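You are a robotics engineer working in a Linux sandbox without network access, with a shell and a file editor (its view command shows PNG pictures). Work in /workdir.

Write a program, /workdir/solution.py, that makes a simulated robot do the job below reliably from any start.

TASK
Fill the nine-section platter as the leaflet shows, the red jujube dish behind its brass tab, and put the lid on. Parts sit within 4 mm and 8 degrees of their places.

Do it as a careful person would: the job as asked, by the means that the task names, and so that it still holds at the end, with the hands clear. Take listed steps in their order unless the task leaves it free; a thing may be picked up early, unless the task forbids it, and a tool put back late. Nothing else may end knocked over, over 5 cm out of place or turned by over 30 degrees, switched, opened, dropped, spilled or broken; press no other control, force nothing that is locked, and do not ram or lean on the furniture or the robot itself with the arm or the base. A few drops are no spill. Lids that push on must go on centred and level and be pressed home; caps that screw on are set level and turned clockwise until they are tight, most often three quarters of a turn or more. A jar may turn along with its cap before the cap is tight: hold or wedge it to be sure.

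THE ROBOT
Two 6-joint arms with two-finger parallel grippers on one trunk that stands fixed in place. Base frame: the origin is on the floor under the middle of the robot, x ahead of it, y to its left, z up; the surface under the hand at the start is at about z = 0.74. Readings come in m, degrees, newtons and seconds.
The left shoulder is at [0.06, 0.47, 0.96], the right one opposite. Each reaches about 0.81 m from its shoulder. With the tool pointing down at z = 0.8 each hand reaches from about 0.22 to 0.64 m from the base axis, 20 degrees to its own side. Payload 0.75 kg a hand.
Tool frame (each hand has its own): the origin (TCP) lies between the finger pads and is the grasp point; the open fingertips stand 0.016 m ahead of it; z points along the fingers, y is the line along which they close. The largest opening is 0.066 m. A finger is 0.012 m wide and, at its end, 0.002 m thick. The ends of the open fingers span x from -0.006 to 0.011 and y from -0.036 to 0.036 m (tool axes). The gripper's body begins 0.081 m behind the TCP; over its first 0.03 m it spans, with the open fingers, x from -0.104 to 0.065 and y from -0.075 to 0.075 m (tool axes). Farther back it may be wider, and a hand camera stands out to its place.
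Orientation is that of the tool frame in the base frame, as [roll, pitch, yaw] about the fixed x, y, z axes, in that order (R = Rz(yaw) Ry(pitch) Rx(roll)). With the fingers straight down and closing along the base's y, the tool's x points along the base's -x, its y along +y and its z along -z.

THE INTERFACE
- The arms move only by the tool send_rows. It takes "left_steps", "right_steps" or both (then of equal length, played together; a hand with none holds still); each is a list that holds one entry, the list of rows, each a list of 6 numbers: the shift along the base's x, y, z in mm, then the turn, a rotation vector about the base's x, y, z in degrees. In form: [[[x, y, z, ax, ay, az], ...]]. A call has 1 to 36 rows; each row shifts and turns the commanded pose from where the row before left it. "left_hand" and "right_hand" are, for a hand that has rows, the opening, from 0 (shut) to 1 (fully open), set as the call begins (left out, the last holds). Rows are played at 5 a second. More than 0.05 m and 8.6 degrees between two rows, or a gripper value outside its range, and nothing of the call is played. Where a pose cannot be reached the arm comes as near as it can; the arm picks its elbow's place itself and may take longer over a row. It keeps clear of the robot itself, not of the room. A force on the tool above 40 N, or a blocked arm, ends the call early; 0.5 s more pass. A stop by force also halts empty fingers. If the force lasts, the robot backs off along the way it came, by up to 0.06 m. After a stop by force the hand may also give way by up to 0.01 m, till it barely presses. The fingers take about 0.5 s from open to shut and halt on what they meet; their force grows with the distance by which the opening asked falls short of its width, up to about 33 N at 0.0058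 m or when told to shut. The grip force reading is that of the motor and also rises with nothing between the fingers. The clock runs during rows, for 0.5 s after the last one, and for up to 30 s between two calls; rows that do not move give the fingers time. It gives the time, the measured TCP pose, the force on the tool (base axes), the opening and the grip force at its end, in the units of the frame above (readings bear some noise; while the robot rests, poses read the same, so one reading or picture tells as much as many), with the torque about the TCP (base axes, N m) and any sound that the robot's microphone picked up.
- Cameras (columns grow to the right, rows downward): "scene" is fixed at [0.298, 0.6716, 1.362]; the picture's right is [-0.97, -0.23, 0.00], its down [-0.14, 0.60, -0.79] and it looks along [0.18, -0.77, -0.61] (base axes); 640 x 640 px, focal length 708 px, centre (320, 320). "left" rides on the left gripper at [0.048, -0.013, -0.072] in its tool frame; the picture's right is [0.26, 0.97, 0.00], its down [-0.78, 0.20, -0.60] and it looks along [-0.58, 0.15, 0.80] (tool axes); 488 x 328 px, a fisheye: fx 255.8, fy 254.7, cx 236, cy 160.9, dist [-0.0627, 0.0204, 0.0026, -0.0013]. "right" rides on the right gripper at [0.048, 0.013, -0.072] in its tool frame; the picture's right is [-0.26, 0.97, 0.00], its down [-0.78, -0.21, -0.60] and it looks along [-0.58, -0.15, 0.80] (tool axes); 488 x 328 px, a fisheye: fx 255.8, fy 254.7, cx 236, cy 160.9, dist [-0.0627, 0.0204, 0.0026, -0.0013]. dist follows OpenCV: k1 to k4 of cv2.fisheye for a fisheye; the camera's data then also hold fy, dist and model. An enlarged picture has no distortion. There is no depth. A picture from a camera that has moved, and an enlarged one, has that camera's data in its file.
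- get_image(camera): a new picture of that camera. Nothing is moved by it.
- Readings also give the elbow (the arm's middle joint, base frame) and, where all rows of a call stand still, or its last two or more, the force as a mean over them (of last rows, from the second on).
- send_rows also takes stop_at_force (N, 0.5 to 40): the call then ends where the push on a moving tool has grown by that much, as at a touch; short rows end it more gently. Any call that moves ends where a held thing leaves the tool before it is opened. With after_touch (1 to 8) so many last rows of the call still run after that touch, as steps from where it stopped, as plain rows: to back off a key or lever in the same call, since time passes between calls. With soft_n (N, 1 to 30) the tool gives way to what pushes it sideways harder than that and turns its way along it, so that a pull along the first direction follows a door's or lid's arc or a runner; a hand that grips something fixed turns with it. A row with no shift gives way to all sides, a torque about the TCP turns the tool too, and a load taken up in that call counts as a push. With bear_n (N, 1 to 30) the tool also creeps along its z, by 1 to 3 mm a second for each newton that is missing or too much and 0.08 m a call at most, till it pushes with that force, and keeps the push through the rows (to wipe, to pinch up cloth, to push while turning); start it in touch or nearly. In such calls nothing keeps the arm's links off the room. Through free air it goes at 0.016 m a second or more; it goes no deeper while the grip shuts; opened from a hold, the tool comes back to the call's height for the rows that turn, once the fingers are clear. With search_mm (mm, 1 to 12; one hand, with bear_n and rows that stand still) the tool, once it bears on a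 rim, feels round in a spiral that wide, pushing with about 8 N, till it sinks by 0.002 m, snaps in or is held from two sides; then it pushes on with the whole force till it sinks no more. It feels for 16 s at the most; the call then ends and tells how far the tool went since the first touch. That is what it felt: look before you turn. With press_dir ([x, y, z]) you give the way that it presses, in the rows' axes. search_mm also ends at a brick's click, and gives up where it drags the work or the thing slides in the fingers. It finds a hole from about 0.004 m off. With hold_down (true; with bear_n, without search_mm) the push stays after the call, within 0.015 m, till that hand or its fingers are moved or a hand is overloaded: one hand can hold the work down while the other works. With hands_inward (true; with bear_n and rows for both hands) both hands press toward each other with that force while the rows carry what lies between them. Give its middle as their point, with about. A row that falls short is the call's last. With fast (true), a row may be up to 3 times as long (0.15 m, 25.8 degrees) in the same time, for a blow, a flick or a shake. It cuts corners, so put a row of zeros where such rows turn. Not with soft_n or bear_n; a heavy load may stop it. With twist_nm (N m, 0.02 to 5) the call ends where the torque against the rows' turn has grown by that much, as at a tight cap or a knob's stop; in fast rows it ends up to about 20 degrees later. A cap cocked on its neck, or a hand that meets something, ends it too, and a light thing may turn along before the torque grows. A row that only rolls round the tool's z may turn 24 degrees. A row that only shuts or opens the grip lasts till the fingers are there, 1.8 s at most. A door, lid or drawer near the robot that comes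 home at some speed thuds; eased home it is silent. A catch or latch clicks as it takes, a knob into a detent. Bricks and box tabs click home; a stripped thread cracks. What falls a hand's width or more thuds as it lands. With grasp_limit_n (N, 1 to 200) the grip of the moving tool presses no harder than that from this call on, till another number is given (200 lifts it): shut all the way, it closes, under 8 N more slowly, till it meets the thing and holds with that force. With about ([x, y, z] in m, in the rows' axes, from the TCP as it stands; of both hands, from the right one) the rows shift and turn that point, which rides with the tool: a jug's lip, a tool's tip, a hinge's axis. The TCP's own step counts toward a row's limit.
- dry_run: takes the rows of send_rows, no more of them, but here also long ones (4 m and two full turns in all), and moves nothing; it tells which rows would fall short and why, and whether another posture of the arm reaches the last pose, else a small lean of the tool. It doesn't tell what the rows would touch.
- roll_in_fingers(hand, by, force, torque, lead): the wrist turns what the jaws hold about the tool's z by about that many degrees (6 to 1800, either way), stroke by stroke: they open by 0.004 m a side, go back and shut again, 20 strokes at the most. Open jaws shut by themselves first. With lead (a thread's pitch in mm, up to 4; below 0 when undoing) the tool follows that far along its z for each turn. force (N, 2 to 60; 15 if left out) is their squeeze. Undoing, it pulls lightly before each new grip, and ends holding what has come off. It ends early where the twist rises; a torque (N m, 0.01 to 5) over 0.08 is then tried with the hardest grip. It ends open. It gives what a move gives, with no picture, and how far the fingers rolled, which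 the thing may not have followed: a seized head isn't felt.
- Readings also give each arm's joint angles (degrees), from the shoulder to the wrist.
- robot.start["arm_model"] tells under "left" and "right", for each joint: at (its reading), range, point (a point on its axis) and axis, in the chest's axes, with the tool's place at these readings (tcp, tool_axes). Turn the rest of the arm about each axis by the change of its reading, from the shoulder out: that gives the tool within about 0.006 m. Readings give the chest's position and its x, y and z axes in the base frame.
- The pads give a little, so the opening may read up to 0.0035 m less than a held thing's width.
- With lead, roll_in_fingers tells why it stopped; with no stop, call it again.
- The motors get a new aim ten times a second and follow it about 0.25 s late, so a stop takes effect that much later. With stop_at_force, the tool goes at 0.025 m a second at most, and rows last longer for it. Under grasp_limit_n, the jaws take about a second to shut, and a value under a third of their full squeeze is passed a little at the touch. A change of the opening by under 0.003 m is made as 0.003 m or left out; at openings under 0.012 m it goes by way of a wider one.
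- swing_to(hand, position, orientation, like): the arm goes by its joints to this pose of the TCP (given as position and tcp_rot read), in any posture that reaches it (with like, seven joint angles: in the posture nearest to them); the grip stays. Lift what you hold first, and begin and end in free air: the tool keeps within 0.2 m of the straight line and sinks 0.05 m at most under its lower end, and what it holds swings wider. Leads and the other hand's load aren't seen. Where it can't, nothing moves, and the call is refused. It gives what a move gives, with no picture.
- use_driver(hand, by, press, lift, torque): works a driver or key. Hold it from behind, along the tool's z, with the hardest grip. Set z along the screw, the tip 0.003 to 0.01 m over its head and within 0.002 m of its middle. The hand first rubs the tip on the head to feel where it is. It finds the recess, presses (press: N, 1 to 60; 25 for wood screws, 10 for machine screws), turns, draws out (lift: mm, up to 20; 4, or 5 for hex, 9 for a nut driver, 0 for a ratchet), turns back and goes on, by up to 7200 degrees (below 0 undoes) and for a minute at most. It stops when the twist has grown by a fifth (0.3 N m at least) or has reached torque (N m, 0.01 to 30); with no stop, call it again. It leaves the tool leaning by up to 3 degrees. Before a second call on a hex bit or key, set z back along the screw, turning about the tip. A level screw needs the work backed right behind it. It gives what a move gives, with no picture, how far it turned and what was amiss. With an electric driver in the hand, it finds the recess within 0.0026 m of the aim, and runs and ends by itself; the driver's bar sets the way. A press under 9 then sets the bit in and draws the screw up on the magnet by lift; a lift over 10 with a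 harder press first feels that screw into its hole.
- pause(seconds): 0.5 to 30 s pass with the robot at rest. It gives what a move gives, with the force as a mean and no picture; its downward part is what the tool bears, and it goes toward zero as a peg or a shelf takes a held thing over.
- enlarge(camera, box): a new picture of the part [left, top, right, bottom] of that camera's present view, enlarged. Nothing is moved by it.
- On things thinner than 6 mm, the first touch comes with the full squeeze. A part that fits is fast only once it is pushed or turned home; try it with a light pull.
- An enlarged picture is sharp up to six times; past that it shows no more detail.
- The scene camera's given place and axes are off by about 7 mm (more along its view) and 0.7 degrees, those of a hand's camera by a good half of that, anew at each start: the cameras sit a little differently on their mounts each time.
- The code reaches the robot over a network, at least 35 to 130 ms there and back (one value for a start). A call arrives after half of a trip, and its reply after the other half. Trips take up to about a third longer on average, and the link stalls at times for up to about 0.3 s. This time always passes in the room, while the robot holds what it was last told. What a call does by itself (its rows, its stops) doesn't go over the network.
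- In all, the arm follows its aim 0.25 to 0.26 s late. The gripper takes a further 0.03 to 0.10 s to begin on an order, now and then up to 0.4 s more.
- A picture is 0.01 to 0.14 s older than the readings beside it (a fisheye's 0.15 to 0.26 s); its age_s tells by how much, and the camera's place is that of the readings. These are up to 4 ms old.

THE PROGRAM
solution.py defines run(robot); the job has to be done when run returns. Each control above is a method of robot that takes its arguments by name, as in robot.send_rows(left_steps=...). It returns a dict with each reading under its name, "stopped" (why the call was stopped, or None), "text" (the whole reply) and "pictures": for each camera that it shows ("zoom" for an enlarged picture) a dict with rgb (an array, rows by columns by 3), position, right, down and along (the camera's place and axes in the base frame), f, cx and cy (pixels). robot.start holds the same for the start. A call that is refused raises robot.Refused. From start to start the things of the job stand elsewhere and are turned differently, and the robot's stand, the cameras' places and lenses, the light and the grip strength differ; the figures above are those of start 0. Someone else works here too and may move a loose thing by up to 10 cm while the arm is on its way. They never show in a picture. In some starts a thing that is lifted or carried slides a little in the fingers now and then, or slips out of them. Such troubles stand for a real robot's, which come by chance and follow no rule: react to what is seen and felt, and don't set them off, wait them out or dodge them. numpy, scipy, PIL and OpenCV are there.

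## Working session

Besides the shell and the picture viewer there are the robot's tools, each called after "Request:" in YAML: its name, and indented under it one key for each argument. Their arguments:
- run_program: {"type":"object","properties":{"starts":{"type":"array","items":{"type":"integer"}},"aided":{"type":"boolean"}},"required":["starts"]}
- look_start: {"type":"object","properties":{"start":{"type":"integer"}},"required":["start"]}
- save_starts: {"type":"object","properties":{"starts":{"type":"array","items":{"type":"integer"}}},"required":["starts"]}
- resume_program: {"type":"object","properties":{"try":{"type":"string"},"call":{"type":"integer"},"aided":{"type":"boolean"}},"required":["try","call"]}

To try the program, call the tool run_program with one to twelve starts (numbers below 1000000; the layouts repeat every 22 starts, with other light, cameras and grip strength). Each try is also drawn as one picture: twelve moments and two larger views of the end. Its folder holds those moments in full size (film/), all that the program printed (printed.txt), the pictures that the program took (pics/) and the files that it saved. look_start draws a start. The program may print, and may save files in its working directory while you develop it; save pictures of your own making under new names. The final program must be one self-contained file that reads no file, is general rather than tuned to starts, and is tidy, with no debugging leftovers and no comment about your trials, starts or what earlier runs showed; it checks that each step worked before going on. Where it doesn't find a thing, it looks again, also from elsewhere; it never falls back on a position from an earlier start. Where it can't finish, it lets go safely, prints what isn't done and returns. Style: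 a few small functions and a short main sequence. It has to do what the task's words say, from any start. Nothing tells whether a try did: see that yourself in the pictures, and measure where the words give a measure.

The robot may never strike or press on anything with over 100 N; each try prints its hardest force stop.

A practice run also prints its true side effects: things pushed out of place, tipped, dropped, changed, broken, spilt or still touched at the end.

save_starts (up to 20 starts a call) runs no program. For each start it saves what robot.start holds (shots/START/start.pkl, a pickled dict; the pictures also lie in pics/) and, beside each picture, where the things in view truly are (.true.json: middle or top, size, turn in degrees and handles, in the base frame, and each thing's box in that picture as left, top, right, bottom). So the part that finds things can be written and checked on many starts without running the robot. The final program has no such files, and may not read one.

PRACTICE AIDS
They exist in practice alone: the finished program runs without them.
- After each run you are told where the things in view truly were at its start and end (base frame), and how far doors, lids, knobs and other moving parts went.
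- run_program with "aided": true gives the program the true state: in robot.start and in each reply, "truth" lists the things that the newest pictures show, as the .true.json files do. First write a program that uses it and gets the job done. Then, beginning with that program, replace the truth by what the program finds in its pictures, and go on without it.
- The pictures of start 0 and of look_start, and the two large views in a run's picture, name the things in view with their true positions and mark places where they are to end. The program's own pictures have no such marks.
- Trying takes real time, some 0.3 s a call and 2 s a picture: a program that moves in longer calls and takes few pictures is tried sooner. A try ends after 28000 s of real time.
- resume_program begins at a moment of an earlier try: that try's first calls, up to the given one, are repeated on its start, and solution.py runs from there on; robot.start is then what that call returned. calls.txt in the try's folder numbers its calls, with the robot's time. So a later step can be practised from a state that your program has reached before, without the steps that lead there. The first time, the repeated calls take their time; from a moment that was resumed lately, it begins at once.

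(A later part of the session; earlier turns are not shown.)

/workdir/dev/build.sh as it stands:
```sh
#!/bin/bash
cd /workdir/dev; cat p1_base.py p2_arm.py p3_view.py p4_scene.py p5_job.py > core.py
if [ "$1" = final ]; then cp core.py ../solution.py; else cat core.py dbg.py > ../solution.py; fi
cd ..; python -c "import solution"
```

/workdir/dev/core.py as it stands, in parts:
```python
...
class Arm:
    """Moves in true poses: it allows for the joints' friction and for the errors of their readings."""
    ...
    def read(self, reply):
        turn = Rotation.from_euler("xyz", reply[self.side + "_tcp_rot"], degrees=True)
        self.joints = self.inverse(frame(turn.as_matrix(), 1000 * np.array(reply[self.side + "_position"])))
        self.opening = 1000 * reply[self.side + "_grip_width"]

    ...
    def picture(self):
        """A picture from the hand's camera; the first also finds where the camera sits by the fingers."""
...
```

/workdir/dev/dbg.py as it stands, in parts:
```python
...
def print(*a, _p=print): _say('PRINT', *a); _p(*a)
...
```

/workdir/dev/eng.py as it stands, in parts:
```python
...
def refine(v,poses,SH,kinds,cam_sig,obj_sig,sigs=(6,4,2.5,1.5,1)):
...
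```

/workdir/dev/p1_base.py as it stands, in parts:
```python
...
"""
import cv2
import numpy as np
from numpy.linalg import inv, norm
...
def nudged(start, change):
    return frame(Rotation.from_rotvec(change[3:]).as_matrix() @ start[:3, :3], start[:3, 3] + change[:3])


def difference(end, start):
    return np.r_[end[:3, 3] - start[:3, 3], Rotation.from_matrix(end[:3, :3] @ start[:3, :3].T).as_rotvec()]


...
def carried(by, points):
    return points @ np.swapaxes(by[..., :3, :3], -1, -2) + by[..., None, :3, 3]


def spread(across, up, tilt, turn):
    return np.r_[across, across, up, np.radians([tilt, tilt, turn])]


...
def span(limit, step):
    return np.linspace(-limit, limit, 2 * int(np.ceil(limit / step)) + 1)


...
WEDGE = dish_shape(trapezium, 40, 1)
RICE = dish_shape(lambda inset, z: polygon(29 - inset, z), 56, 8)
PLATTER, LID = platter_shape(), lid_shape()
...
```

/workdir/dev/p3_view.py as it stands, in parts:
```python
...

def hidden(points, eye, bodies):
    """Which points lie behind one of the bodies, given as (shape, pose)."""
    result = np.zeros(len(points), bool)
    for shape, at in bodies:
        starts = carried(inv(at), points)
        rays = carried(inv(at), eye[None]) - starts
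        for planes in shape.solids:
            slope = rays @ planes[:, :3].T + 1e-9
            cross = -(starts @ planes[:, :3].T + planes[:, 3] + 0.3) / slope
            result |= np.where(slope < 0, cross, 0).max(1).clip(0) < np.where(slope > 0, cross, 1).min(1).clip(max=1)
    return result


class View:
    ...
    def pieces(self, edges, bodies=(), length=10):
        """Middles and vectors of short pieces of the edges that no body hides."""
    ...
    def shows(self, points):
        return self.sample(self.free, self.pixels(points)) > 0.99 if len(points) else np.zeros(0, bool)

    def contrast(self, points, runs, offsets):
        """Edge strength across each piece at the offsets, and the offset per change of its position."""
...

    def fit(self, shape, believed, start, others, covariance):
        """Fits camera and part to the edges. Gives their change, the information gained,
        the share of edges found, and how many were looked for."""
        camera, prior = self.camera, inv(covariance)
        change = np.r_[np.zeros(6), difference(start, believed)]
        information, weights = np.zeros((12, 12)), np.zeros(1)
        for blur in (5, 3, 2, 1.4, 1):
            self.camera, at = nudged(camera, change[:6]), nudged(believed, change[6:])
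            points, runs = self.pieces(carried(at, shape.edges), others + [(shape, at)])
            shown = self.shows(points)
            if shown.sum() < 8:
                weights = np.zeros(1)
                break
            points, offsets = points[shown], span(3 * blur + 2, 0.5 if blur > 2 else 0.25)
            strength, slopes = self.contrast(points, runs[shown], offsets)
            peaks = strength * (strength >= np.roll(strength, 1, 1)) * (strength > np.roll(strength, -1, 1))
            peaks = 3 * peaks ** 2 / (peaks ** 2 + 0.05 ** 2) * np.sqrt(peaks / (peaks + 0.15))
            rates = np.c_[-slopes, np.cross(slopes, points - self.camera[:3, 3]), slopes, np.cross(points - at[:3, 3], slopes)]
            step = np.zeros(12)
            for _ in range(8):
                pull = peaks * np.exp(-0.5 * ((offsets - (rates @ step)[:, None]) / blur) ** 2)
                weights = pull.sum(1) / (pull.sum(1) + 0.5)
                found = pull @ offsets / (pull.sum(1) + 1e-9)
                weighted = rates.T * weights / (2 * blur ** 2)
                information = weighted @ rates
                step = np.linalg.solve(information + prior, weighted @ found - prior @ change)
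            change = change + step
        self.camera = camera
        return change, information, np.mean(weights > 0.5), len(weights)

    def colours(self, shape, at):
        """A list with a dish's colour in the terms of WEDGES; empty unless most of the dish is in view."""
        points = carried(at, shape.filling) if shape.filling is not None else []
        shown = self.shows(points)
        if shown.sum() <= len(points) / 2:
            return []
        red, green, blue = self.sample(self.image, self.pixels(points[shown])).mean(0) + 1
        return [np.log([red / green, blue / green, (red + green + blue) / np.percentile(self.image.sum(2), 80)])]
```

View /workdir/runs/008_start0/film.png

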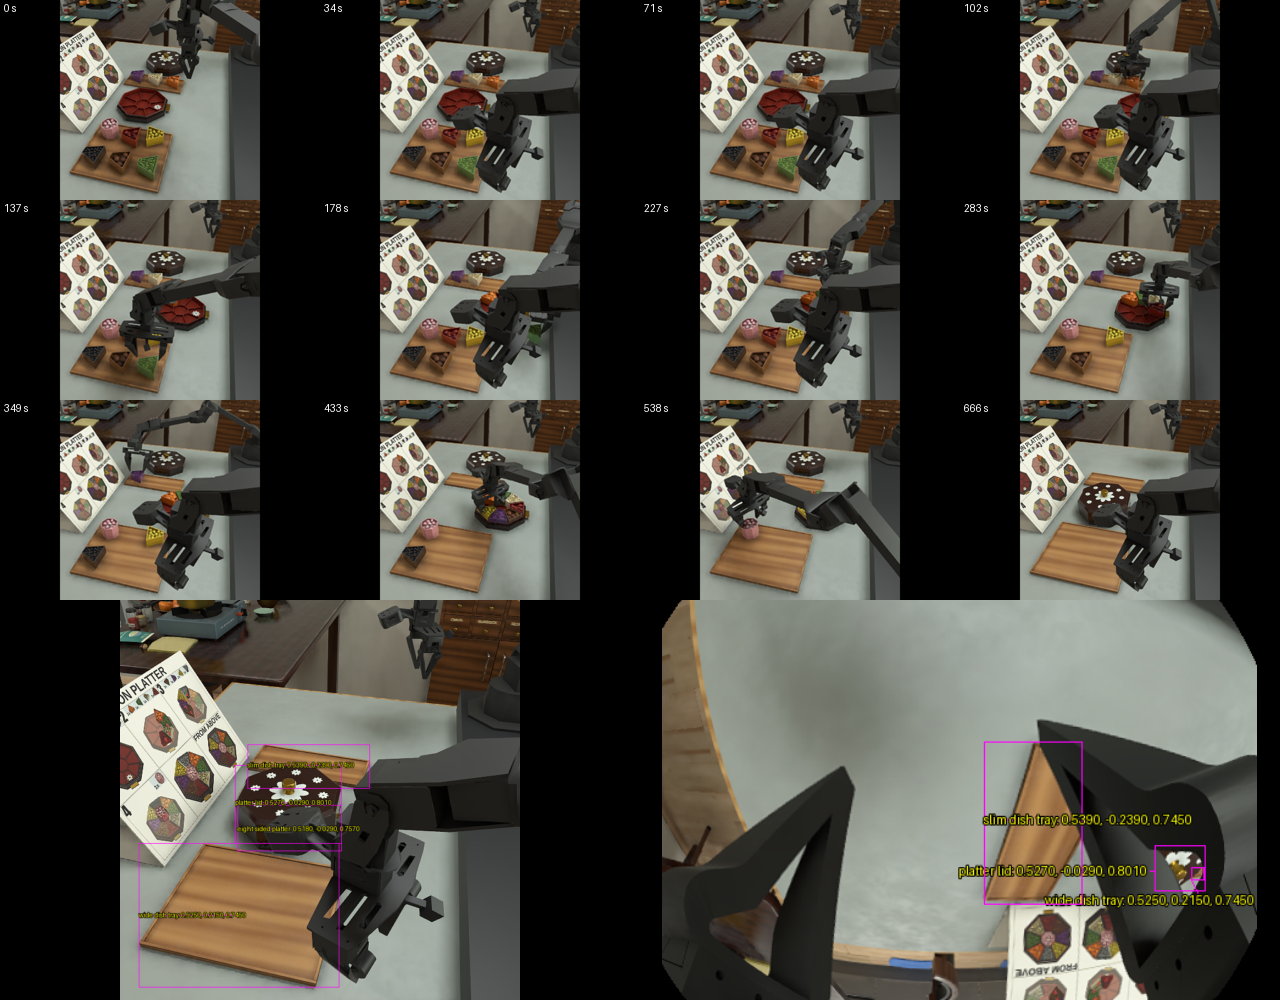

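```bash
cd /workdir; for s in 0 1 2; do echo == $s; grep -E "PLAN|PLACED|SLID|PRINT|STOP|SOUND|seated False" runs/008_start$s/log.txt | cut -c1-120 | awk '{printf "%s; ", $0} /PLACED|PRINT|SLID/{print ""}' | sed 's/  */ /g'; done
```

```text
== 0
[29 p9] SLID (360, np.float64(-40.878754861528705)) [367.5 -39.1 740. ]; 
[29 p9] PLAN persimmon right at [ 439.8 -231.9 747.4] turn 90 lean 0 seat; [50 p17] PLACED persimmon [-1.2 -0.4 -0.2 0.3 -0.1 -0.2]; 
[50 p17] PLAN pumpkin seed left at [424. 276.6 747.2] turn 90 lean 0 spot [235. 90.]; [64 p21] PLAN pumpkin seed right at [233.9 89.9 740. ] turn -90 lean 10 seat; [88 p29] PLACED pumpkin seed [-0.8 0.9 -0. 0.4 0.6 -0.2]; 
[88 p29] PLAN pine nut right at [ 534. -235.6 746.7] turn 90 lean 0 seat; [109 p37] PLACED pine nut [-0.4 1.1 0.1 -0.1 0.1 -0. ]; 
[109 p37] PLAN jujube left at [519.6 163.6 746.4] turn 90 lean 10 seat; [135 p46] PLACED jujube [ 1.2 -1.2 0.1 -1.1 -0.7 -0.2]; 
[135 p46] PLAN chestnut left at [518.4 274. 746.6] turn 90 lean 0 seat; [157 p54] seated False [-0.8 2.4 7. 0.6 0.1 0.2]; [167 p57] PLACED chestnut [-0.2 -1. -0.3 0.1 0.2 -0.1]; 
[167 p57] PLAN sweet potato right at [ 629. -239.5 745.9] turn -90 lean 30 seat; [199 p67] PLACED sweet potato [ 0.6 0.4 0.6 -0.2 -0.2 -0.2]; 
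[199 p67] PLAN ginkgo left at [432. 143.8 747.2] turn -90 lean 10 seat; [227 p76] PLACED ginkgo [-0.1 0.2 -0.2 0.5 0.2 -0.1]; 
[227 p76] PLAN black bean left at [613.1 274. 746.3] turn 180 lean 10 spot [235. 90.]; [241 p80] PLAN black bean right at [236.3 89.9 740.8] turn 90 lean 10 seat; [275 p89] PLACED black bean [-0.1 -0.3 -0.3 -0.2 -0. 0.2]; 
[275 p89] PLAN rice sweet left at [601.9 152.5 746.1] turn -45 lean 17 seat; [307 p98] PLACED rice sweet [-0.1 0.2 -0.5 0.2 0.1 0. ]; 
[307 p98] PLAN lid right at [ 515.9 -423.4 739.6] turn -0 lean 0 seat; [337 p106] PLACED lid [-0.7 -1.9 -1.2 -0.1 0.5 0.2]; 
[347 p108] SLID [537.2 -40.6] [522.2 -27.8 740.8]; 
[349 p108] PRINT calls 349 pics 109 cpu 65; 
== 1
[28 p9] SLID (360, np.float64(-31.885711694422515)) [372.3 -24.7 740. ]; 
[28 p9] PLAN persimmon right at [ 431.7 -227. 746.2] turn 90 lean 0 seat; [52 p18] PLACED persimmon [ 0.1 0.3 0.3 0.1 -0. -0.1]; 
[52 p18] PLAN pumpkin seed left at [430. 275.6 746. ] turn 90 lean 30 seat; [79 p27] PLACED pumpkin seed [-0.6 0.8 0.3 0.1 0.1 0.1]; 
[79 p27] PLAN pine nut right at [ 527.4 -227.4 747.7] turn 90 lean 0 seat; [101 p36] PLACED pine nut [ 0.5 -0.4 0.3 -0.8 0.1 -0.1]; 
[101 p36] PLAN jujube left at [526.3 162.9 745.7] turn -90 lean 0 seat; [122 p44] PLACED jujube [ 0.3 -0.3 0.2 0.5 -0.4 0.3]; 
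[122 p44] PLAN chestnut left at [524.6 273.5 745.7] turn 90 lean 0 seat; [149 p53] PLACED chestnut [-1.5 -1.2 3.4 -0.6 2. 0.5]; 
[149 p53] PLAN sweet potato right at [ 621.3 -226.3 747.1] turn -0 lean -17 spot [235. 90.]; [166 p57] PLAN sweet potato left at [235.3 90.3 738.9] turn -90 lean 0 seat; [192 p66] PLACED sweet potato [-0.3 0.3 0.2 1. 0.5 -0.6]; 
[192 p66] PLAN ginkgo left at [432.2 164.3 746.8] turn -90 lean 10 seat; [212 p74] PLACED ginkgo [ 0. 0.1 0.3 -0.5 -0.4 -0.2]; 
[212 p74] PLAN black bean left at [620.4 273.4 746.1] turn 180 lean 10 spot [235. 90.]; [226 p78] PLAN black bean right at [236.1 90.3 739.5] turn 90 lean 10 seat; [265 p88] PLACED black bean [-0.1 0.8 -0.5 0.4 0. 0. ]; 
[265 p88] PLAN rice sweet left at [620.6 163.8 746.1] turn -45 lean 24 seat; [290 p96] PLACED rice sweet [ 0.1 0.9 -0.3 -0.1 -0. -0.2]; 
[290 p96] PLAN lid right at [ 532.1 -410.6 740. ] turn -0 lean 0 seat; [321 p103] PLACED lid [ 1.3 -2.5 -0.3 -0.4 -0.2 0. ]; 
[331 p105] SLID [543.6 -32.6] [528.9 -14.7 739.9]; 
[333 p105] PRINT calls 333 pics 106 cpu 63; 
== 2
[29 p9] SLID (360, np.float64(-92.62826316080074)) [368.7 -90.6 740. ]; 
[29 p9] PLAN persimmon right at [ 379. -275.8 748.6] turn 90 lean 0 seat; [33 p11] PRINT Trying again: the persimmon is not where it should be.; 
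[39 p12] PLAN persimmon right at [ 410.2 -277.7 746.8] turn 90 lean 0 seat; [61 p20] PLACED persimmon [ 0.3 0.1 0.7 0.1 -1.4 0.3]; 
[61 p20] PLAN pumpkin seed left at [426.2 217.9 748.5] turn -90 lean 0 spot [235. 30.]; [76 p24] PLAN pumpkin seed right at [233.3 29.7 739.8] turn 90 lean 0 seat; [80 p26] PRINT Trying again: the pumpkin seed is not where it should be.; 
[87 p27] PLAN pumpkin seed right at [279.9 82.4 743.2] turn 90 lean 10 seat; [111 p35] PLACED pumpkin seed [ 0.6 -0.4 -0.2 -0.2 -0.1 0.2]; 
[111 p35] PLAN pine nut right at [ 505.5 -278. 747. ] turn 90 lean 0 seat; [130 p43] PLACED pine nut [-0.2 -0.4 0.7 -0.8 -0.4 -0.5]; 
[130 p43] PLAN jujube left at [518.3 102. 745.6] turn -90 lean -17 seat; [153 p52] PLACED jujube [-0.4 -0.4 -0.3 -0.5 0.5 0.1]; 
[153 p52] PLAN chestnut left at [523.4 209.3 746.9] turn -90 lean -10 seat; [176 p59] seated False [-1.7 0.3 7.1 0.1 -0.6 -0.2]; [193 p64] seated False [-1.2 1.6 6.1 1.2 -0. 0.6]; [213 p69] seated False [-0.5 1.6 5.7 0.4 0.3 0.2]; [229 p73] PLACED chestnut [-2.2 -2.7 3.5 1.6 0. -2.4]; 
[229 p73] PLAN sweet potato right at [ 599.6 -278.6 746.2] turn 90 lean -10 seat; [256 p83] PLACED sweet potato [-1.8 -0.9 -0.7 0.4 1.2 -0.3]; 
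[256 p83] PLAN ginkgo left at [423.8 103.7 748.5] turn -90 lean 17 seat; [292 p93] PLACED ginkgo [ 0.4 -0.6 0.2 -0.1 0. -0.8]; 
[292 p93] PLAN black bean left at [617.3 202.6 746.5] turn 180 lean 17 spot [235. 60.]; [307 p97] PLAN black bean right at [234.3 60.3 739.5] turn 90 lean 0 seat; [341 p102] PRINT Trying again: the fingers missed the black bean.; 
[345 p102] PLAN black bean right at [233.3 61.9 740.2] turn 90 lean 0 seat; [364 p105] PRINT Trying again: the black bean is not where it should be.; 
[371 p106] PLAN black bean right at [233.6 61.4 743.4] turn 90 lean 0 seat; [387 p108] PRINT Trying again: the black bean is not where it should be.; 
[393 p109] PLAN black bean right at [233.2 61.3 744.3] turn 90 lean 0 seat; [415 p111] PRINT Trying again: the black bean is not where it should be.; 
[421 p112] PLAN black bean right at [234.6 61.7 743.5] turn 90 lean 0 seat; [446 p114] PRINT Trying again: the black bean is not where it should be.; 
[454 p115] PLAN black bean right at [233.7 61.7 744.6] turn 90 lean 0 seat; [468 p117] PRINT Trying again: the black bean is not where it should be.; 
[475 p118] PLAN black bean right at [234.9 61.5 743.5] turn 90 lean 0 seat; [496 p120] PRINT Trying again: the black bean is not where it should be.; 
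[500 p120] PRINT Given up: too many tries. Not in place: platter, lid, rice sweet, black bean; 
[502 p120] PRINT calls 502 pics 121 cpu 76; 
```

```bash
cd /workdir; sed -n '/PLAN chestnut/,/PLACED chestnut/p' runs/008_start2/log.txt | sed 's/  */ /g; s/move left miss//' | cut -c1-150 | head -64; grep SURVEY runs/008_start2/log.txt | head -1 | tail -c 90
```

```text
[153 p52] PLAN chestnut left at [523.4 209.3 746.9] turn -90 lean -10 seat
[154 p52]  [ 1.9 -1.8 3.2 -1.5 -0.9 -0.2] F [ 0. -0.2 1.7] w66.0
[155 p53] look left gink:1.00/21 ches:1.00/83 blac:1.00/44 | ches err[ 3. -6.1 -0. ]-1
[156 p53]  [-3.1 2. -3.6 0.4 0.2 0. ] F [-2.2 0.7 0.4] w66.0
[157 p53]  [-1. 0.2 -0.3 0.3 0. -0. ] F [-4.2 2.7 1.2] w66.0
[158 p54] look left ches:1.00/110 blac:1.00/38 | ches err[ 2.6 -6.4 0.1]-1
[159 p54]  [ 0.8 -0.2 0.4 -0.1 0. 0.2] F [-0.1 -0.8 1.3] w66.0
[160 p54] hand 0 w58.2 22.9
[161 p54]  [-0.5 0.4 0.1 0.2 0.2 0.1] F [-0.2 1.2 -3.2] w58.2
[162 p55] look left blac:1.00/40 ches:0.95/103 | ches err[ 1.9 -4.8 0.6]-2
[162 p55] PICKED chestnut grip [-2.3 -0.3 0.3 8.1 -1.9 0.9]
[163 p55]  [-0.3 0.4 -0.9 -0.2 -0. -0.3] F [ 0.5 -1.8 0.6] w58.2
[164 p56] look left plat:0.93/440 !rice:0.92/12 gink:1.00/63 ches:0.94/101 | plat err[ 7. -4.7 8.1]-1 ches err[ 2.3 -1.7 -2.8]-2 TILT8
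[165 p56]  [-1.3 1.3 -3.4 0. 0.4 -0.1] F [-4.5 5.4 -0.7] w58.2
[166 p56]  [ 0.6 0.8 -2.5 0.2 0. -0. ] F [0.4 1.2 0.1] w58.2
[167 p56]  [-0.1 -0.3 0.1 0. 0.1 0. ] F [ 2.8 -3.6 -2.9] w58.2
[168 p57] look left plat:0.86/416 gink:1.00/63 ches:0.94/101 | plat err[ 7.2 -4.7 8.2]-1 ches err[ 2.5 -1.6 -3.2]-2 TILT9
[169 p57]  [ 1. 0.2 1.9 -0.4 -0.2 -0.2] F [-1.8 2.7 0.7] w58.2
[170 p57]  [ 1.1 -0.7 -0.6 -0.2 -0.1 -0.1] F [-2.8 4.9 0. ] w58.2
[171 p57]  [ 0.3 -1.2 1.6 0.1 -0.2 -0. ] F [ 2.3 -3. -1.3] w58.2
[172 p57]  [ 0.3 -0.9 1.4 -0.1 -0.3 0.2] F [ 4.9 -5.9 -2.8] w58.2
[173 p57]  [ 0.4 -0.2 0.3 -0.5 -0.1 -0.2] F [ 4.1 -6.5 1.7] w58.2
[174 p58] look left plat:0.90/421 gink:1.00/42 ches:0.94/101 | plat err[ 7.6 -4.8 8.2]-1 ches err[ 2.4 -1.2 -3.4]-2 TILT10
[175 p58]  [ 1.7 -0.8 8.4 -0.6 0.2 0.2] F [-3.8 7.7 8.9] w58.2
[176 p59] look left plat:0.90/413 gink:1.00/37 ches:0.94/101 | plat err[ 7.4 -5.2 8.1]-0 ches err[ 2.6 -1.7 -2.2]-2 TILT10
[176 p59] seated False [-1.7 0.3 7.1 0.1 -0.6 -0.2]
[177 p59]  [ 0.5 0.3 -6.2 0.1 -0.2 0.1] F [ 6.8 -9. -3.7] w58.2
[178 p59]  [-0.3 0.5 -4.6 0.2 -0.1 -0. ] F [ 3.7 -2.3 -4.9] w58.2
[179 p59]  [-0.4 0.7 -1.8 0.2 -0.1 -0.1] F [ 3. -3.9 -4. ] w58.2
[180 p60] look left plat:0.95/414 gink:1.00/43 ches:0.95/101 | plat err[ 8. -5.9 8.1]-1 ches err[ 3.2 -2.3 -2.9]-2 TILT10
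[181 p60]  [ 0.4 -0.1 0.8 0.1 0. -0.6] F [ 7.7 -8.8 -4.1] w58.2
[182 p61] look left plat:0.91/422 gink:1.00/46 ches:0.94/101 | plat err[ 7.1 -6.1 8. ]-0 ches err[ 2.1 -3.6 -1.7]-2 TILT10
[183 p61]  [ 1.9 0.3 3.2 -0.2 -0.1 0.3] F [ 7.9 -7.6 -3.4] w58.2
[184 p61]  [ 2.1 0.4 1.7 -0.3 -0.2 0.5] F [ 4.7 -2.7 2.2] w58.2
[185 p61]  [ 1.7 -0. 0.6 -0.3 -0. 0.1] F [0.7 2.5 1.8] w58.2
[186 p61]  [-1.6 1.3 -3.5 0.1 0.1 -0.2] F [ 7.8 -5.5 1.5] w58.2
[187 p61]  [-2. 0.9 -3.3 0.8 0.4 0. ] F [-1. 4.2 -1.8] w58.2
[188 p62] look left plat:0.92/408 gink:1.00/35 ches:0.94/101 | plat err[ 8.2 -6.7 8.1]-0 ches err[ 3.9 -3.4 -3. ]-2 TILT11
[189 p62]  [ 0.5 -1. 1.2 -0. 0.1 -0.4] F [ 6.4 -8.8 -3.9] w58.2
[190 p62]  [ 0.4 -0.7 1.6 -0.1 -0.3 -0.1] F [ 6.9 -7.6 -3. ] w58.2
[191 p63] look left plat:0.84/430 gink:1.00/42 ches:0.94/101 | plat err[ 9.1 -6.1 8.1]-1 ches err[ 3.7 -2.8 -3.4]-2 TILT10
[192 p63]  [ 0.9 -0.7 8. -0.8 0.2 0.8] F [ 2. 1.2 12.9] w58.2
[193 p64] look left plat:0.84/404 gink:1.00/29 ches:0.94/101 | plat err[ 8.9 -5.4 8.1]-1 ches err[ 3.3 -2.8 -3.2]-2 TILT11
[193 p64] seated False [-1.2 1.6 6.1 1.2 -0. 0.6]
[194 p64]  [-0.3 -1.4 -0.6 -0.4 -0.4 -0.3] F [ 1. -2. -4.2] w58.2
[195 p64]  [-0.3 -1.3 4.7 0.3 -0. 0.1] F [-2.8 3.9 -1.2] w58.2
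[196 p64]  [-0. -1.2 2.4 -0. -0.3 0.1] F [ 5.2 -7.8 -1.4] w58.2
[197 p64]  [ 0.2 0.5 -5. -0.2 -0.1 -0.1] F [ 6. -5.8 2.9] w58.2
[198 p64]  [-1.2 1.4 -4.5 0.1 0.3 -0.2] F [ 1.7 -2.6 -4.9] w58.2
[199 p65] look left plat:0.91/410 gink:1.00/37 ches:0.95/101 | plat err[ 8.8 -5.6 8.1]-1 ches err[ 3.4 -4.2 -4.2]-2 TILT11
[200 p65]  [-0.2 0.4 -2.5 0.5 -0.1 -0.1] F [ 7.4 -9.2 -4. ] w58.2
[201 p65]  [-0.2 0.7 -1.5 0.3 -0. 0.1] F [ 6.5 -7.3 -4. ] w58.2
[202 p66] look left plat:0.86/391 gink:1.00/38 ches:0.93/101 | plat err[ 8.9 -5. 8.1]-0 ches err[ 3.7 -2.7 -2.9]-2 TILT12
[203 p66]  [1.9 1.4 0.2 0.1 0.1 0.1] F [ 7. -6.7 -2.6] w58.2
[204 p66]  [ 1.6 1.3 0.5 -0. -0. 0.1] F [ 5.9 -4.3 -3.2] w58.2
[205 p66]  [ 1.5 0.5 0.6 -0. -0. 0. ] F [ 2.7 -0.9 1.3] w58.2
[206 p66]  [-0.2 0.1 1.3 0.2 0.1 -0. ] F [-0.2 2.4 -1.9] w58.2
[207 p67] look left plat:0.93/412 gink:1.00/42 ches:0.93/101 | plat err[ 8.4 -5.4 8.1]0 ches err[ 3.8 -2.7 -2.6]-2 TILT10
[208 p67]  [ 1.4 -0.7 1.5 0.2 -0. -0.3] F [ 6.4 -5.1 -0.9] w58.2
[209 p67]  [ 1.1 -0.3 1.8 -0.3 -0.4 0.2] F [ 6.9 -5.6 -0.5] w58.2
[210 p67]  [ 0.5 -0.3 1.2 -0.4 -0.2 0.1] F [ 5.4 -1.4 2.3] w58.2
[211 p68] look left plat:0.86/428 gink:1.00/38 ches:0.94/102 | plat err[ 9.3 -4.8 8.1]-1 ches err[ 3.2 -2.4 -3.7]-2 TILT10
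[212 p68]  [-0.8 -1.1 7.8 -0.4 0.1 0.8] F [-1.7 8.1 9.4] w58.2
[213 p69] look left plat:0.86/413 gink:1.00/25 ches:0.93/101 | plat err[ 9.5 -5. 8.1]-1 ches err[ 3.3 -3. -4.4]-3 TILT12
] blac[615.2 210.1 747. ] [-1.   0.  -0.1  0.7  2.2  0.4] [-0.8 -0.3 -0.4 -0.4 -1.1  0.2]
```

```bash
cd /workdir; sed -n '/^\[307 p97\] PLAN/,/^\[364/p' runs/008_start2/log.txt | sed 's/  */ /g; s/move right miss//' | cut -c1-140 | head -50; cd dev; python show.py 008_start2 58,59,72,73,101,104 3 0.9
```

```text
[307 p97] PLAN black bean right at [234.3 60.3 739.5] turn 90 lean 0 seat
[308 p97] move left miss [ 3.3 -1.6 5.5 -1.5 -2.3 -0.7] F [ 2.8 -0.7 -0.6] w66.0
[309 p97]  [-6. -5.4 -4.9 -1.9 0.9 -0.6] F [0.5 1. 0.7] w66.0
[310 p98] look right blac:0.98/83 | blac err[ 0.7 -2.2 -1. ]-1
[311 p98]  [-3.6 -4.7 23.2 -1.4 0.7 -0.3] F [0. 1. 1.8] w66.0
[312 p98]  [-3.5 -4.8 22.9 -1.4 0.7 -0.3] F [-0.1 -0.2 0.9] w66.0
[313 p98]  [-3.5 -5. 22.6 -1.4 0.6 -0.3] F [-0.4 0.8 0.8] w66.0
[314 p98]  [-3.4 -5.1 22.3 -1.4 0.6 -0.3] F [ 0.3 -0.7 1.8] w66.0
[315 p98]  [-3.3 -5.2 22.1 -1.4 0.6 -0.3] F [ 0.2 -0.3 0. ] w66.0
[316 p99] look right blac:0.99/87 | blac err[ 0.5 -1.7 -0.5]-1
[317 p99]  [-3.3 -5.8 19.2 -1.5 0.7 -0.2] F [-0.2 -0.6 0.6] w66.0
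[318 p99]  [-3.2 -5.9 19. -1.5 0.7 -0.2] F [-0.4 -1.1 1.3] w66.0
[319 p99]  [-3.2 -6. 18.8 -1.5 0.8 -0.2] F [-0.1 -0.6 1.3] w66.0
[320 p99]  [-3.1 -6.2 18.6 -1.5 0.8 -0.2] F [-0.6 -0.7 0.5] w66.0
[321 p99]  [-3.1 -6.3 18.4 -1.5 0.8 -0.2] F [-1.6 -1.6 0.8] w66.0
[322 p100] look right blac:0.99/88 | blac err[ 0.4 -1.5 -0.1]-1
[323 p100]  [-3. -6.3 17.9 -1.6 0.7 -0.2] F [-1.6 -1. 1.3] w66.0
[324 p100]  [-2.8 -6.2 17.5 -1.6 0.7 -0.3] F [-0.2 -0.7 0.8] w66.0
[325 p100]  [-2.8 -6.3 17.3 -1.6 0.7 -0.3] F [ 0.4 -0.9 1.5] w66.0
[326 p100]  [-2.7 -6.3 17.2 -1.6 0.7 -0.3] F [-0.2 -0.8 0.9] w66.0
[327 p100]  [-2.7 -6.4 17. -1.6 0.7 -0.3] F [-0.3 -1.3 0.9] w66.0
[328 p101] look right blac:0.99/89 | blac err[ 0.4 -1.3 0.1]-1
[329 p101]  [-3.3 -6.5 17.1 -1.7 0.7 -0.2] F [-0.1 -1.6 0.9] w66.0
[330 p101]  [-3.3 -6.5 16.9 -1.7 0.7 -0.2] F [-0.7 -0.9 0.4] w66.0
[331 p101]  [-3.2 -6.6 16.8 -1.7 0.8 -0.2] F [-1.1 -1. 0.4] w66.0
[332 p101]  [-3.2 -6.6 16.6 -1.7 0.8 -0.2] F [-0.3 -1.4 0.5] w66.0
[333 p101]  [-3.1 -6.8 16.3 -1.7 0.8 -0.2] F [-0.1 -0.6 0.9] w66.0
[334 p102] look right blac:0.97/90 | blac err[ 0.3 -1.2 0.2]-1
[335 p102]  [-2.8 -6.8 32.8 -1.7 0.7 -0.3] F [ 0.3 -0.3 0. ] w66.0
[336 p102]  [-2.7 -6.8 32.7 -1.7 0.7 -0.3] F [-0.8 -1. 0.1] w66.0
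[337 p102]  [-2.7 -6.8 32.5 -1.7 0.7 -0.3] F [ 0. -1. -0.3] w66.0
[338 p102]  [-2.6 -6.9 32.5 -1.7 0.7 -0.3] F [ 0.6 -1. 0.4] w66.0
[339 p102]  [-2.6 -6.9 32.5 -1.7 0.7 -0.3] F [ 0.1 -0.7 0.3] w66.0
[340 p102]  [-2.6 -6.9 32.4 -1.7 0.7 -0.3] F [-0.3 -1. 1.3] w66.0
[341 p102] hand 0 w0.0 16.4
[341 p102] PRINT Trying again: the fingers missed the black bean.
[342 p102] hand 1 w66.0 0.0
[343 p102]  [13.8 41. -7.7 2.6 -0.9 -0.3] F [-1. -2.3 0.5] w66.0
[344 p102] hand 1 w66.0 0.1
[345 p102] move left miss [-0.1 0.5 -0.1 0. 0.1 0.1] F [ 1.2 -0.6 -1.3] w66.0
[345 p102] PLAN black bean right at [233.3 61.9 740.2] turn 90 lean 0 seat
[346 p102]  [-28.6 -76.5 15.8 -3.4 1.7 1.1] F [ 1.1 0.7 -0.5] w66.0
[347 p102]  [-22.9 -59.1 13.3 -2. 1.2 0.7] F [-1.1 -3.2 0.5] w66.0
[348 p102]  [-22.8 -58.8 13.3 -1.9 1.2 0.6] F [-1.1 -3.7 0.3] w66.0
[349 p102]  [-22. -58. 13.3 -1.8 1.2 0.6] F [ 0.3 -2.3 0.7] w66.0
[350 p102]  [-21.5 -58.7 10.4 -1.6 1.1 0.6] F [1.5 1.8 0.4] w66.0
[351 p102]  [-22.3 -81.3 7.7 -1.4 0.8 -0.9] F [ 2.4 6.6 -0.4] w65.5
[352 p103] look right blac:0.94/33 | blac err[ 0.5 -0.8 0.3]-1
[353 p103]  [ -45.9 -140.3 46.3 -0.2 -0.6 -1.2] F [ 1.6 3.3 -1.6] w66.0
[354 p103]  [ -93.1 -303.5 143.9 0.4 -1.2 -2.1] F [1.2 3. 0. ] w66.0
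```

```bash
cd /workdir; python - <<'E'
import pickle
s,c,sh=pickle.load(open('/workdir/runs/008_start2/log.pkl','rb'))
for i in (308,310,311,339,342,345,353):
    k,kw,o=c[i]; print(i,k,o['stopped'],[l for l in o['text'].split('\n') if not l.startswith(('left_','chest','clock','right_f','right_m','right_g','right joints'))], len(kw['right_steps'][0]))
print(s['arm_model']['right']['range'])
E
```

```text
308 send_rows None ['right_position: [0.2183, 0.0693, 0.8291]', 'right_tcp_rot: [-179.3, 0.5, -58.8]', 'right_joint angles: [73.7, 50.4, 0.0, 54.5, -0.2, 74.3, -47.5]', 'right_elbow: [0.1359, -0.2121, 1.1061]', "right hand out of reach, approached as far as the arm can: row 25 (row 25: the arm would meet the robot's body; short by 0.014 m and 0.0 degrees)"] 27
310 send_rows None ['right_position: [0.2201, 0.071, 0.8218]', 'right_tcp_rot: [-179.0, 0.8, -58.5]', 'right_joint angles: [73.5, 51.0, 0.0, 54.6, -0.2, 73.1, -48.0]', 'right_elbow: [0.1371, -0.21, 1.1018]', "right hand out of reach, approached as far as the arm can: row 4 (row 4: the arm would meet the robot's body; short by 0.005 m and 0.0 degrees)"] 9
311 send_rows None ['right_position: [0.2202, 0.0709, 0.8215]', 'right_tcp_rot: [-179.0, 0.8, -58.5]', 'right_joint angles: [73.5, 51.1, 0.0, 54.6, -0.2, 73.1, -48.0]', 'right_elbow: [0.1371, -0.21, 1.1018]', "right hand out of reach, approached as far as the arm can: row 2 (row 2: the arm would meet the robot's body; short by 0.006 m and 0.0 degrees)"] 7
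339 send_rows None ['right_position: [0.2212, 0.0694, 0.8169]', 'right_tcp_rot: [-179.2, 0.5, -58.6]', 'right_joint angles: [73.4, 51.4, 0.0, 54.8, -0.2, 72.9, -48.0]', 'right_elbow: [0.138, -0.21, 1.1001]', "right hand out of reach, approached as far as the arm can: row 2 (row 2: the arm would meet the robot's body; short by 0.004 m and 0.0 degrees)"] 7
342 send_rows None ['right_position: [0.2349, 0.1123, 0.8741]', 'right_tcp_rot: [-177.0, 2.4, -59.0]', 'right_joint angles: [73.4, 66.1, 0.0, 15.1, -0.2, 95.1, -47.7]', 'right_elbow: [0.1449, -0.184, 1.0269]', 'right hand out of reach, approached as far as the arm can: row 5 (row 5: joint 2 at its end (1 is at the shoulder); short by 0.008 m and 0.0 degrees)'] 10
345 send_rows None ['right_position: [0.1965, -0.001, 0.8496]', 'right_tcp_rot: [179.1, -0.4, -57.2]', 'right_joint angles: [73.6, 34.4, 0.0, 80.1, 0.3, 66.4, -49.3]', 'right_elbow: [0.122, -0.2601, 1.174]'] 11
353 send_rows None ['right_position: [0.1371, -0.2284, 0.9773]', 'right_tcp_rot: [-176.5, 1.7, -60.4]', 'right_joint angles: [73.3, -20.1, 0.0, 126.6, -1.3, 69.7, -45.9]', 'right_elbow: [0.046, -0.5149, 1.2617]'] 35
[[-175.0, 175.0], [-104.0, 70.0], [0.0, 0.0], [2.0, 178.0], [-175.0, 175.0], [-105.0, 126.0], [-175.0, 175.0]]
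```

View /workdir/dev/a.png

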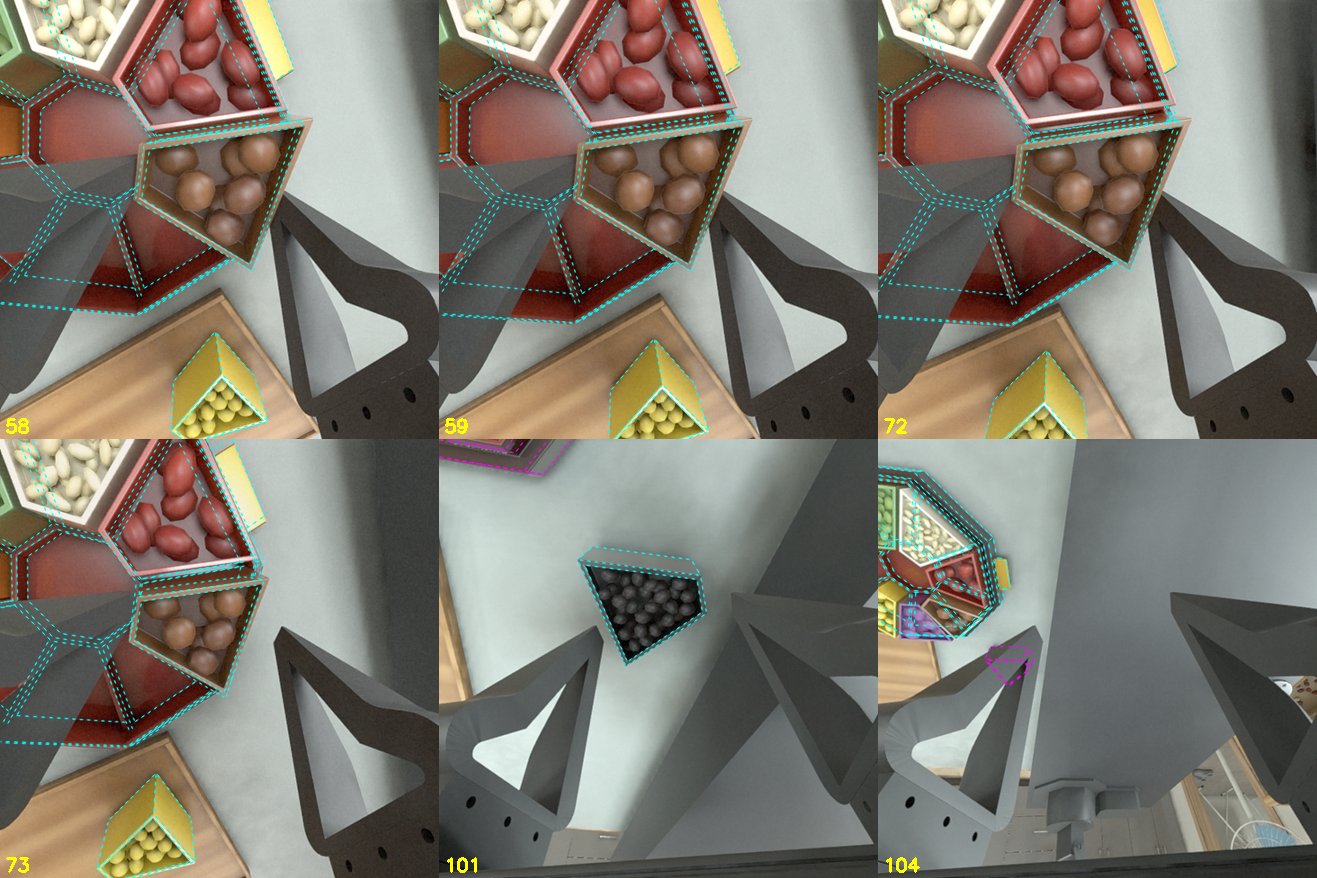

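```bash
cd /workdir/dev; python - <<'E'
import pickle
s,c,sh=pickle.load(open('/workdir/runs/008_start2/log.pkl','rb'))
P=[x[2] for x in c if x[0]=='enlarge']
for i in (59,73,80): print([t for t in P[i]['truth'] if 'chest' in t['name']])
s,c,sh=pickle.load(open('/workdir/runs/008_start1/log.pkl','rb'))
P=[x[2] for x in c if x[0]=='enlarge']
print([t for t in P[53]['truth'] if 'chest' in t['name']])
E
grep -E "p[2-9]\] (look|disc)|p1[012]\] (look|disc)" ../runs/008_start2/log.txt | cut -c1-170; python show.py 008_start2 4,5,11,55 4 0.7
```

```text
[{'name': 'chestnut dish', 'centre': [0.328, -0.046, 0.779], 'size': [0.072, 0.059, 0.04], 'yaw': -135.0, 'tilt': 10, 'foot_top_z': [0.752, 0.807]}]
[{'name': 'chestnut dish', 'centre': [0.311, -0.04, 0.776], 'size': [0.072, 0.059, 0.04], 'yaw': -128.0, 'tilt': 10, 'foot_top_z': [0.748, 0.803]}]
[{'name': 'chestnut dish', 'centre': [0.311, -0.04, 0.776], 'size': [0.072, 0.059, 0.04], 'yaw': -128.0, 'tilt': 10, 'foot_top_z': [0.748, 0.803]}]
[{'name': 'chestnut dish', 'centre': [0.332, 0.023, 0.769], 'size': [0.072, 0.059, 0.04], 'yaw': -141.0, 'tilt': 0, 'foot_top_z': [0.749, 0.789]}]
[7 p2] look right  |
[7 p2] discover plat:0.93/429 missing 10
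[7 p2] discover missing 10
[7 p2] discover missing 10
[7 p2] discover juju:1.00/44 pine:1.00/64 missing 8
[9 p3] look right plat:1.00/281 pine:1.00/67 | plat err[-10.3   2.9  -0. ]0
[9 p3] discover missing 8
[9 p3] discover missing 8
[9 p3] discover pump:0.95/44 missing 7
[12 p4] look left plat:0.97/368 juju:1.00/40 | plat err[-3.1 -5.2  0. ]-1
[12 p4] discover missing 7
[12 p4] discover rice:1.00/30 missing 6
[12 p4] discover pump:1.00/71 pers:0.91/43 blac:0.98/59 missing 3
[15 p5] look right plat:0.98/198 gink:1.00/43 | plat err[-0.8 -4.4 -0. ]-1
[15 p5] discover missing 3
[15 p5] discover pers:0.86/35 missing 2
[17 p6] look right plat:0.97/264 pine:1.00/37 swee:1.00/26 !pers:0.67/33 | plat err[-1.  -4.4 -0. ]-1
[17 p6] discover lid:0.96/105 missing 1
[17 p6] discover missing 1
[20 p7] look left !rice:1.00/12 juju:1.00/38 gink:1.00/60 ches:1.00/36 pump:0.98/52 |
[20 p7] discover blac:1.00/25 missing 0
[23 p8] look right plat:0.95/448 | plat err[-1.7 -4.9 -0. ]-0
[29 p9] look right plat:0.96/434 | plat err[-4.3 -2.3 -0. ]-1
[32 p10] look right plat:0.94/215 !pine:0.44/18 !pers:0.66/85 | plat err[-4.1 -1.5 -0. ]-1
[33 p11] look right plat:0.95/214 !pine:0.67/18 !pers:0.67/85 | plat err[-4.  -1.3 -0. ]-1
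[39 p12] look right plat:0.98/296 lid:1.00/65 pine:1.00/29 | plat err[-3.7 -2.2 -0. ]-1
[39 p12] discover pers:1.00/37 missing 0
```

View /workdir/dev/a.png

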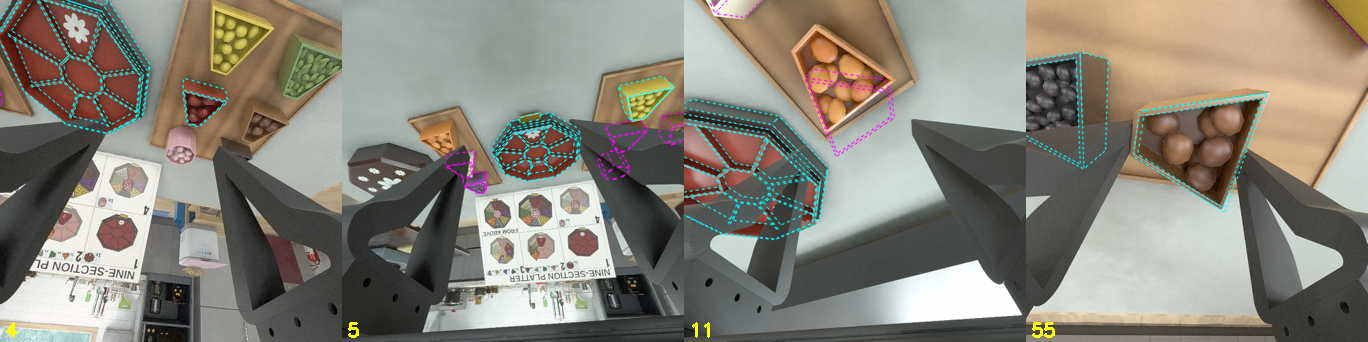

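```bash
cd /workdir/dev; python - <<'E'
s=open('p3_view.py').read(); i=s.index('    def fit('); j=s.index('    def colours(')
s=s[:i]+'''    def refine(self, shape, believed, others, prior, change, blurs):
        """Fits camera and part to the edges, going from a first change of their poses to ever finer scales."""
        camera, fit = self.camera, Fit(-np.inf, change, None, 0, 0)
        for blur in blurs:
            self.camera, at = nudged(camera, change[:6]), nudged(believed, change[6:])
            points, runs = self.pieces(carried(at, shape.edges), others + [(shape, at)])
            shown = self.shows(points)
            if shown.sum() < 8:
                fit = Fit(-np.inf, change, None, 0, 0)
                break
            points, offsets = points[shown], span(3 * blur + 2, 0.5 if blur > 2 else 0.25)
            strength, slopes = self.contrast(points, runs[shown], offsets)
            peaks = strength * (strength >= np.roll(strength, 1, 1)) * (strength > np.roll(strength, -1, 1))
            peaks = 3 * peaks ** 2 / (peaks ** 2 + 0.05 ** 2) * np.sqrt(peaks / (peaks + 0.15))
            rates = np.c_[-slopes, np.cross(slopes, points - self.camera[:3, 3]), slopes, np.cross(points - at[:3, 3], slopes)]
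            step = np.zeros(12)
            for _ in range(8):
                pull = peaks * np.exp(-0.5 * ((offsets - (rates @ step)[:, None]) / blur) ** 2)
                support = pull.sum(1)
                weighted = rates.T * support / (support + 0.5) / (2 * blur ** 2)
                information = weighted @ rates
                step = np.linalg.solve(information + prior, weighted @ (pull @ offsets / (support + 1e-9)) - prior @ change)
            change = change + step
            score = (np.log(support + 0.5).sum() - change @ prior @ change) / 2
            fit = Fit(score, change, information, np.mean(support > 0.5), len(support))
        self.camera = camera
        return fit

    def fit(self, shape, believed, start, others, covariance, restarts):
        """The best of several fits, since one alone may take a dish's inner rim for its outer one."""
        def refined(change, blurs):
            return self.refine(shape, believed, others, prior, change, blurs)

        prior, random = inv(covariance), np.random.default_rng(0)
        best = refined(np.r_[np.zeros(6), difference(start, believed)], (5, 3, 2, 1.4, 1))
        for k in range(restarts):
            leeway = inv(prior + (best.information / 2000 if best.count else 0))
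            change = best.change + np.linalg.cholesky(leeway) @ random.normal(size=12) if k else np.zeros(12)
            best = max(best, refined(change, (3, 2, 1.4, 1) if k else (1.4, 1)), key=lambda fit: fit.score)
        return best

'''+s[j:]
s=s.replace('''def hidden(''','''# The change of the camera's and the part's pose, and the share found of the count of edge pieces in view.
Fit = namedtuple("Fit", "score change information share count")


def hidden(''',1)
open('p3_view.py','w').write(s)
s=open('p1_base.py').read(); s=s.replace('import cv2\n','from collections import namedtuple\n\nimport cv2\n'); open('p1_base.py','w').write(s)
E
./build.sh
cat > t22.py <<'E'
from core import *
import pickle,sys,time
np.set_printoptions(precision=1,suppress=True,linewidth=170)
def shape_of(n): return {'platter':PLATTER,'lid':LID,'rice sweet':RICE}.get(n,WEDGE)
def tilt(T): return np.degrees(np.arccos(min(T[2,2],1)))
def cases(run):
    s,C,sh=pickle.load(open(f'../runs/{run}/log.pkl','rb')); sh={x[0]:x for x in sh}
    class R:
        start=s
        def enlarge(**k): return R.o
    A={x:Arm(R,x) for x in('left','right')}; n=-1
    for k,kw,o in C:
        if k=='send_rows':
            for a in A.values():
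                if a.side+'_steps' in kw: a.read(o)
        if k!='enlarge': continue
        n+=1; R.o=o; a=A[kw['camera']]
        if n<2: a.picture(); continue
        if n not in sh: continue
        cam=sh[n][1]; near=[(norm(T[:3,3]+[0,0,40]-cam[:3,3]),nm,T) for nm,T,ok in sh[n][2] if ok and nm not in('platter','lid')]
        if not near: continue
        d,nm,T=min(near,key=lambda x:x[0]); tr=[t for t in o['truth'] if t['name']==nm+' dish']
        if d>135 or not tr: continue
        v=a.picture(); v.camera=cam.copy()
        yield n,v,nm,T,[(shape_of(x),Tx) for x,Tx,_ in sh[n][2] if x!=nm],tr[0],a.opening
if __name__=='__main__':
  for run in sys.argv[1:]:
    E=[]; t0=time.time()
    for n,v,nm,T,B,tr,op in cases(run):
        cov=np.diag(np.r_[spread(.3,.3,.1,.1),spread(2.5,3,4,2)]**2); row=[]
        rng=np.random.default_rng(n); T0=nudged(T,rng.normal(size=6)*spread(1,1,2,1))
        for k in (0,6,16):
            f=v.fit(shape_of(nm),T0,T0,B,cov,k); row.append((tilt(nudged(T0,f.change[6:]))-tr['tilt'],f.score))
        E.append([r[0] for r in row])
        if max(abs(r[0]) for r in row)>2.5 or row[2][1]>row[0][1]+3: print(n,nm,'true',tr['tilt'],'was',round(tilt(T)),*[f'{a:.1f}/{b:.0f}' for a,b in row])
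    print(run,len(E),(abs(np.array(E))>2.5).sum(0),round(time.time()-t0))
E
(python t22.py 008_start2 > o1 &  python t22.py 008_start1 008_start0 > o2; wait); cat o1 o2
```

```text
51 jujube true 1 was 0 -0.3/44 -0.6/56 -0.6/56
52 jujube true 0 was 1 0.7/44 0.5/51 0.5/51
54 chestnut true 0 was 0 4.6/47 0.0/53 0.0/53
55 chestnut true 0 was 8 9.9/47 9.9/47 9.7/48
56 chestnut true 8 was 2 -6.5/48 -6.4/48 -6.4/48
57 chestnut true 9 was 1 -8.0/48 -7.2/50 -7.2/50
58 chestnut true 10 was 1 -8.4/49 -8.6/50 -8.6/50
59 chestnut true 10 was 1 -9.8/49 -9.9/50 -9.6/50
60 chestnut true 10 was 1 -9.3/50 -9.3/50 -9.3/50
61 chestnut true 10 was 1 -8.7/49 -8.7/49 -8.7/49
62 chestnut true 11 was 0 -10.7/50 -10.7/50 -10.7/50
63 chestnut true 10 was 1 -9.2/50 -9.2/50 -9.2/50
64 chestnut true 11 was 1 -9.3/34 -9.8/51 -9.8/51
65 chestnut true 11 was 1 -10.2/49 -10.2/50 -10.2/50
66 chestnut true 12 was 1 -11.4/48 -11.3/49 -11.3/49
67 chestnut true 10 was 1 -8.4/49 -8.2/50 -8.2/50
68 chestnut true 10 was 1 -8.9/50 -9.0/50 -9.0/50
69 chestnut true 12 was 0 -11.0/50 -10.9/50 -10.9/50
70 chestnut true 12 was 1 -10.6/50 -2.6/54 -2.4/54
71 chestnut true 12 was 1 -10.7/50 -10.7/51 -10.7/51
72 chestnut true 11 was 0 -9.9/49 -9.9/49 -9.9/49
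73 chestnut true 10 was 2 -5.6/31 -7.9/35 -7.9/35
92 ginkgo true 0 was 0 4.9/39 0.2/44 0.1/45
93 ginkgo true 0 was 0 4.8/41 0.5/49 0.5/49
008_start2 82 [22 19 18] 47
43 jujube true 1 was 0 1.7/54 1.6/56 3.3/57
51 chestnut true 1 was 0 3.5/56 -0.8/61 -0.8/61
53 chestnut true 0 was 2 2.0/51 2.5/55 2.5/55
55 sweet potato true 0 was 0 2.8/50 2.8/50 2.7/50
64 sweet potato true 1 was 0 2.3/56 2.6/56 2.3/56
65 sweet potato true 1 was 3 4.4/59 4.4/59 4.4/59
74 ginkgo true 0 was 0 6.2/50 0.3/59 0.3/59
83 black bean true 1 was 4 3.0/44 3.4/45 2.4/46
86 black bean true 1 was 0 2.6/48 2.7/48 2.6/48
96 rice sweet true 0 was 0 7.9/32 7.7/32 7.7/32
008_start1 83 [7 6 5] 49
27 pumpkin seed true 0 was 0 2.6/51 2.6/51 0.1/58
28 pumpkin seed true 0 was 0 3.7/51 3.7/51 3.7/51
46 jujube true 0 was 1 1.8/51 1.8/51 1.8/54
74 ginkgo true 0 was 1 2.7/50 2.4/52 2.4/52
88 black bean true 0 was 0 0.6/49 3.2/50 3.2/50
96 rice sweet true 0 was 1 2.1/45 0.7/51 0.6/51
97 rice sweet true 0 was 0 2.3/27 0.5/45 0.5/45
008_start0 87 [3 3 2] 52
```

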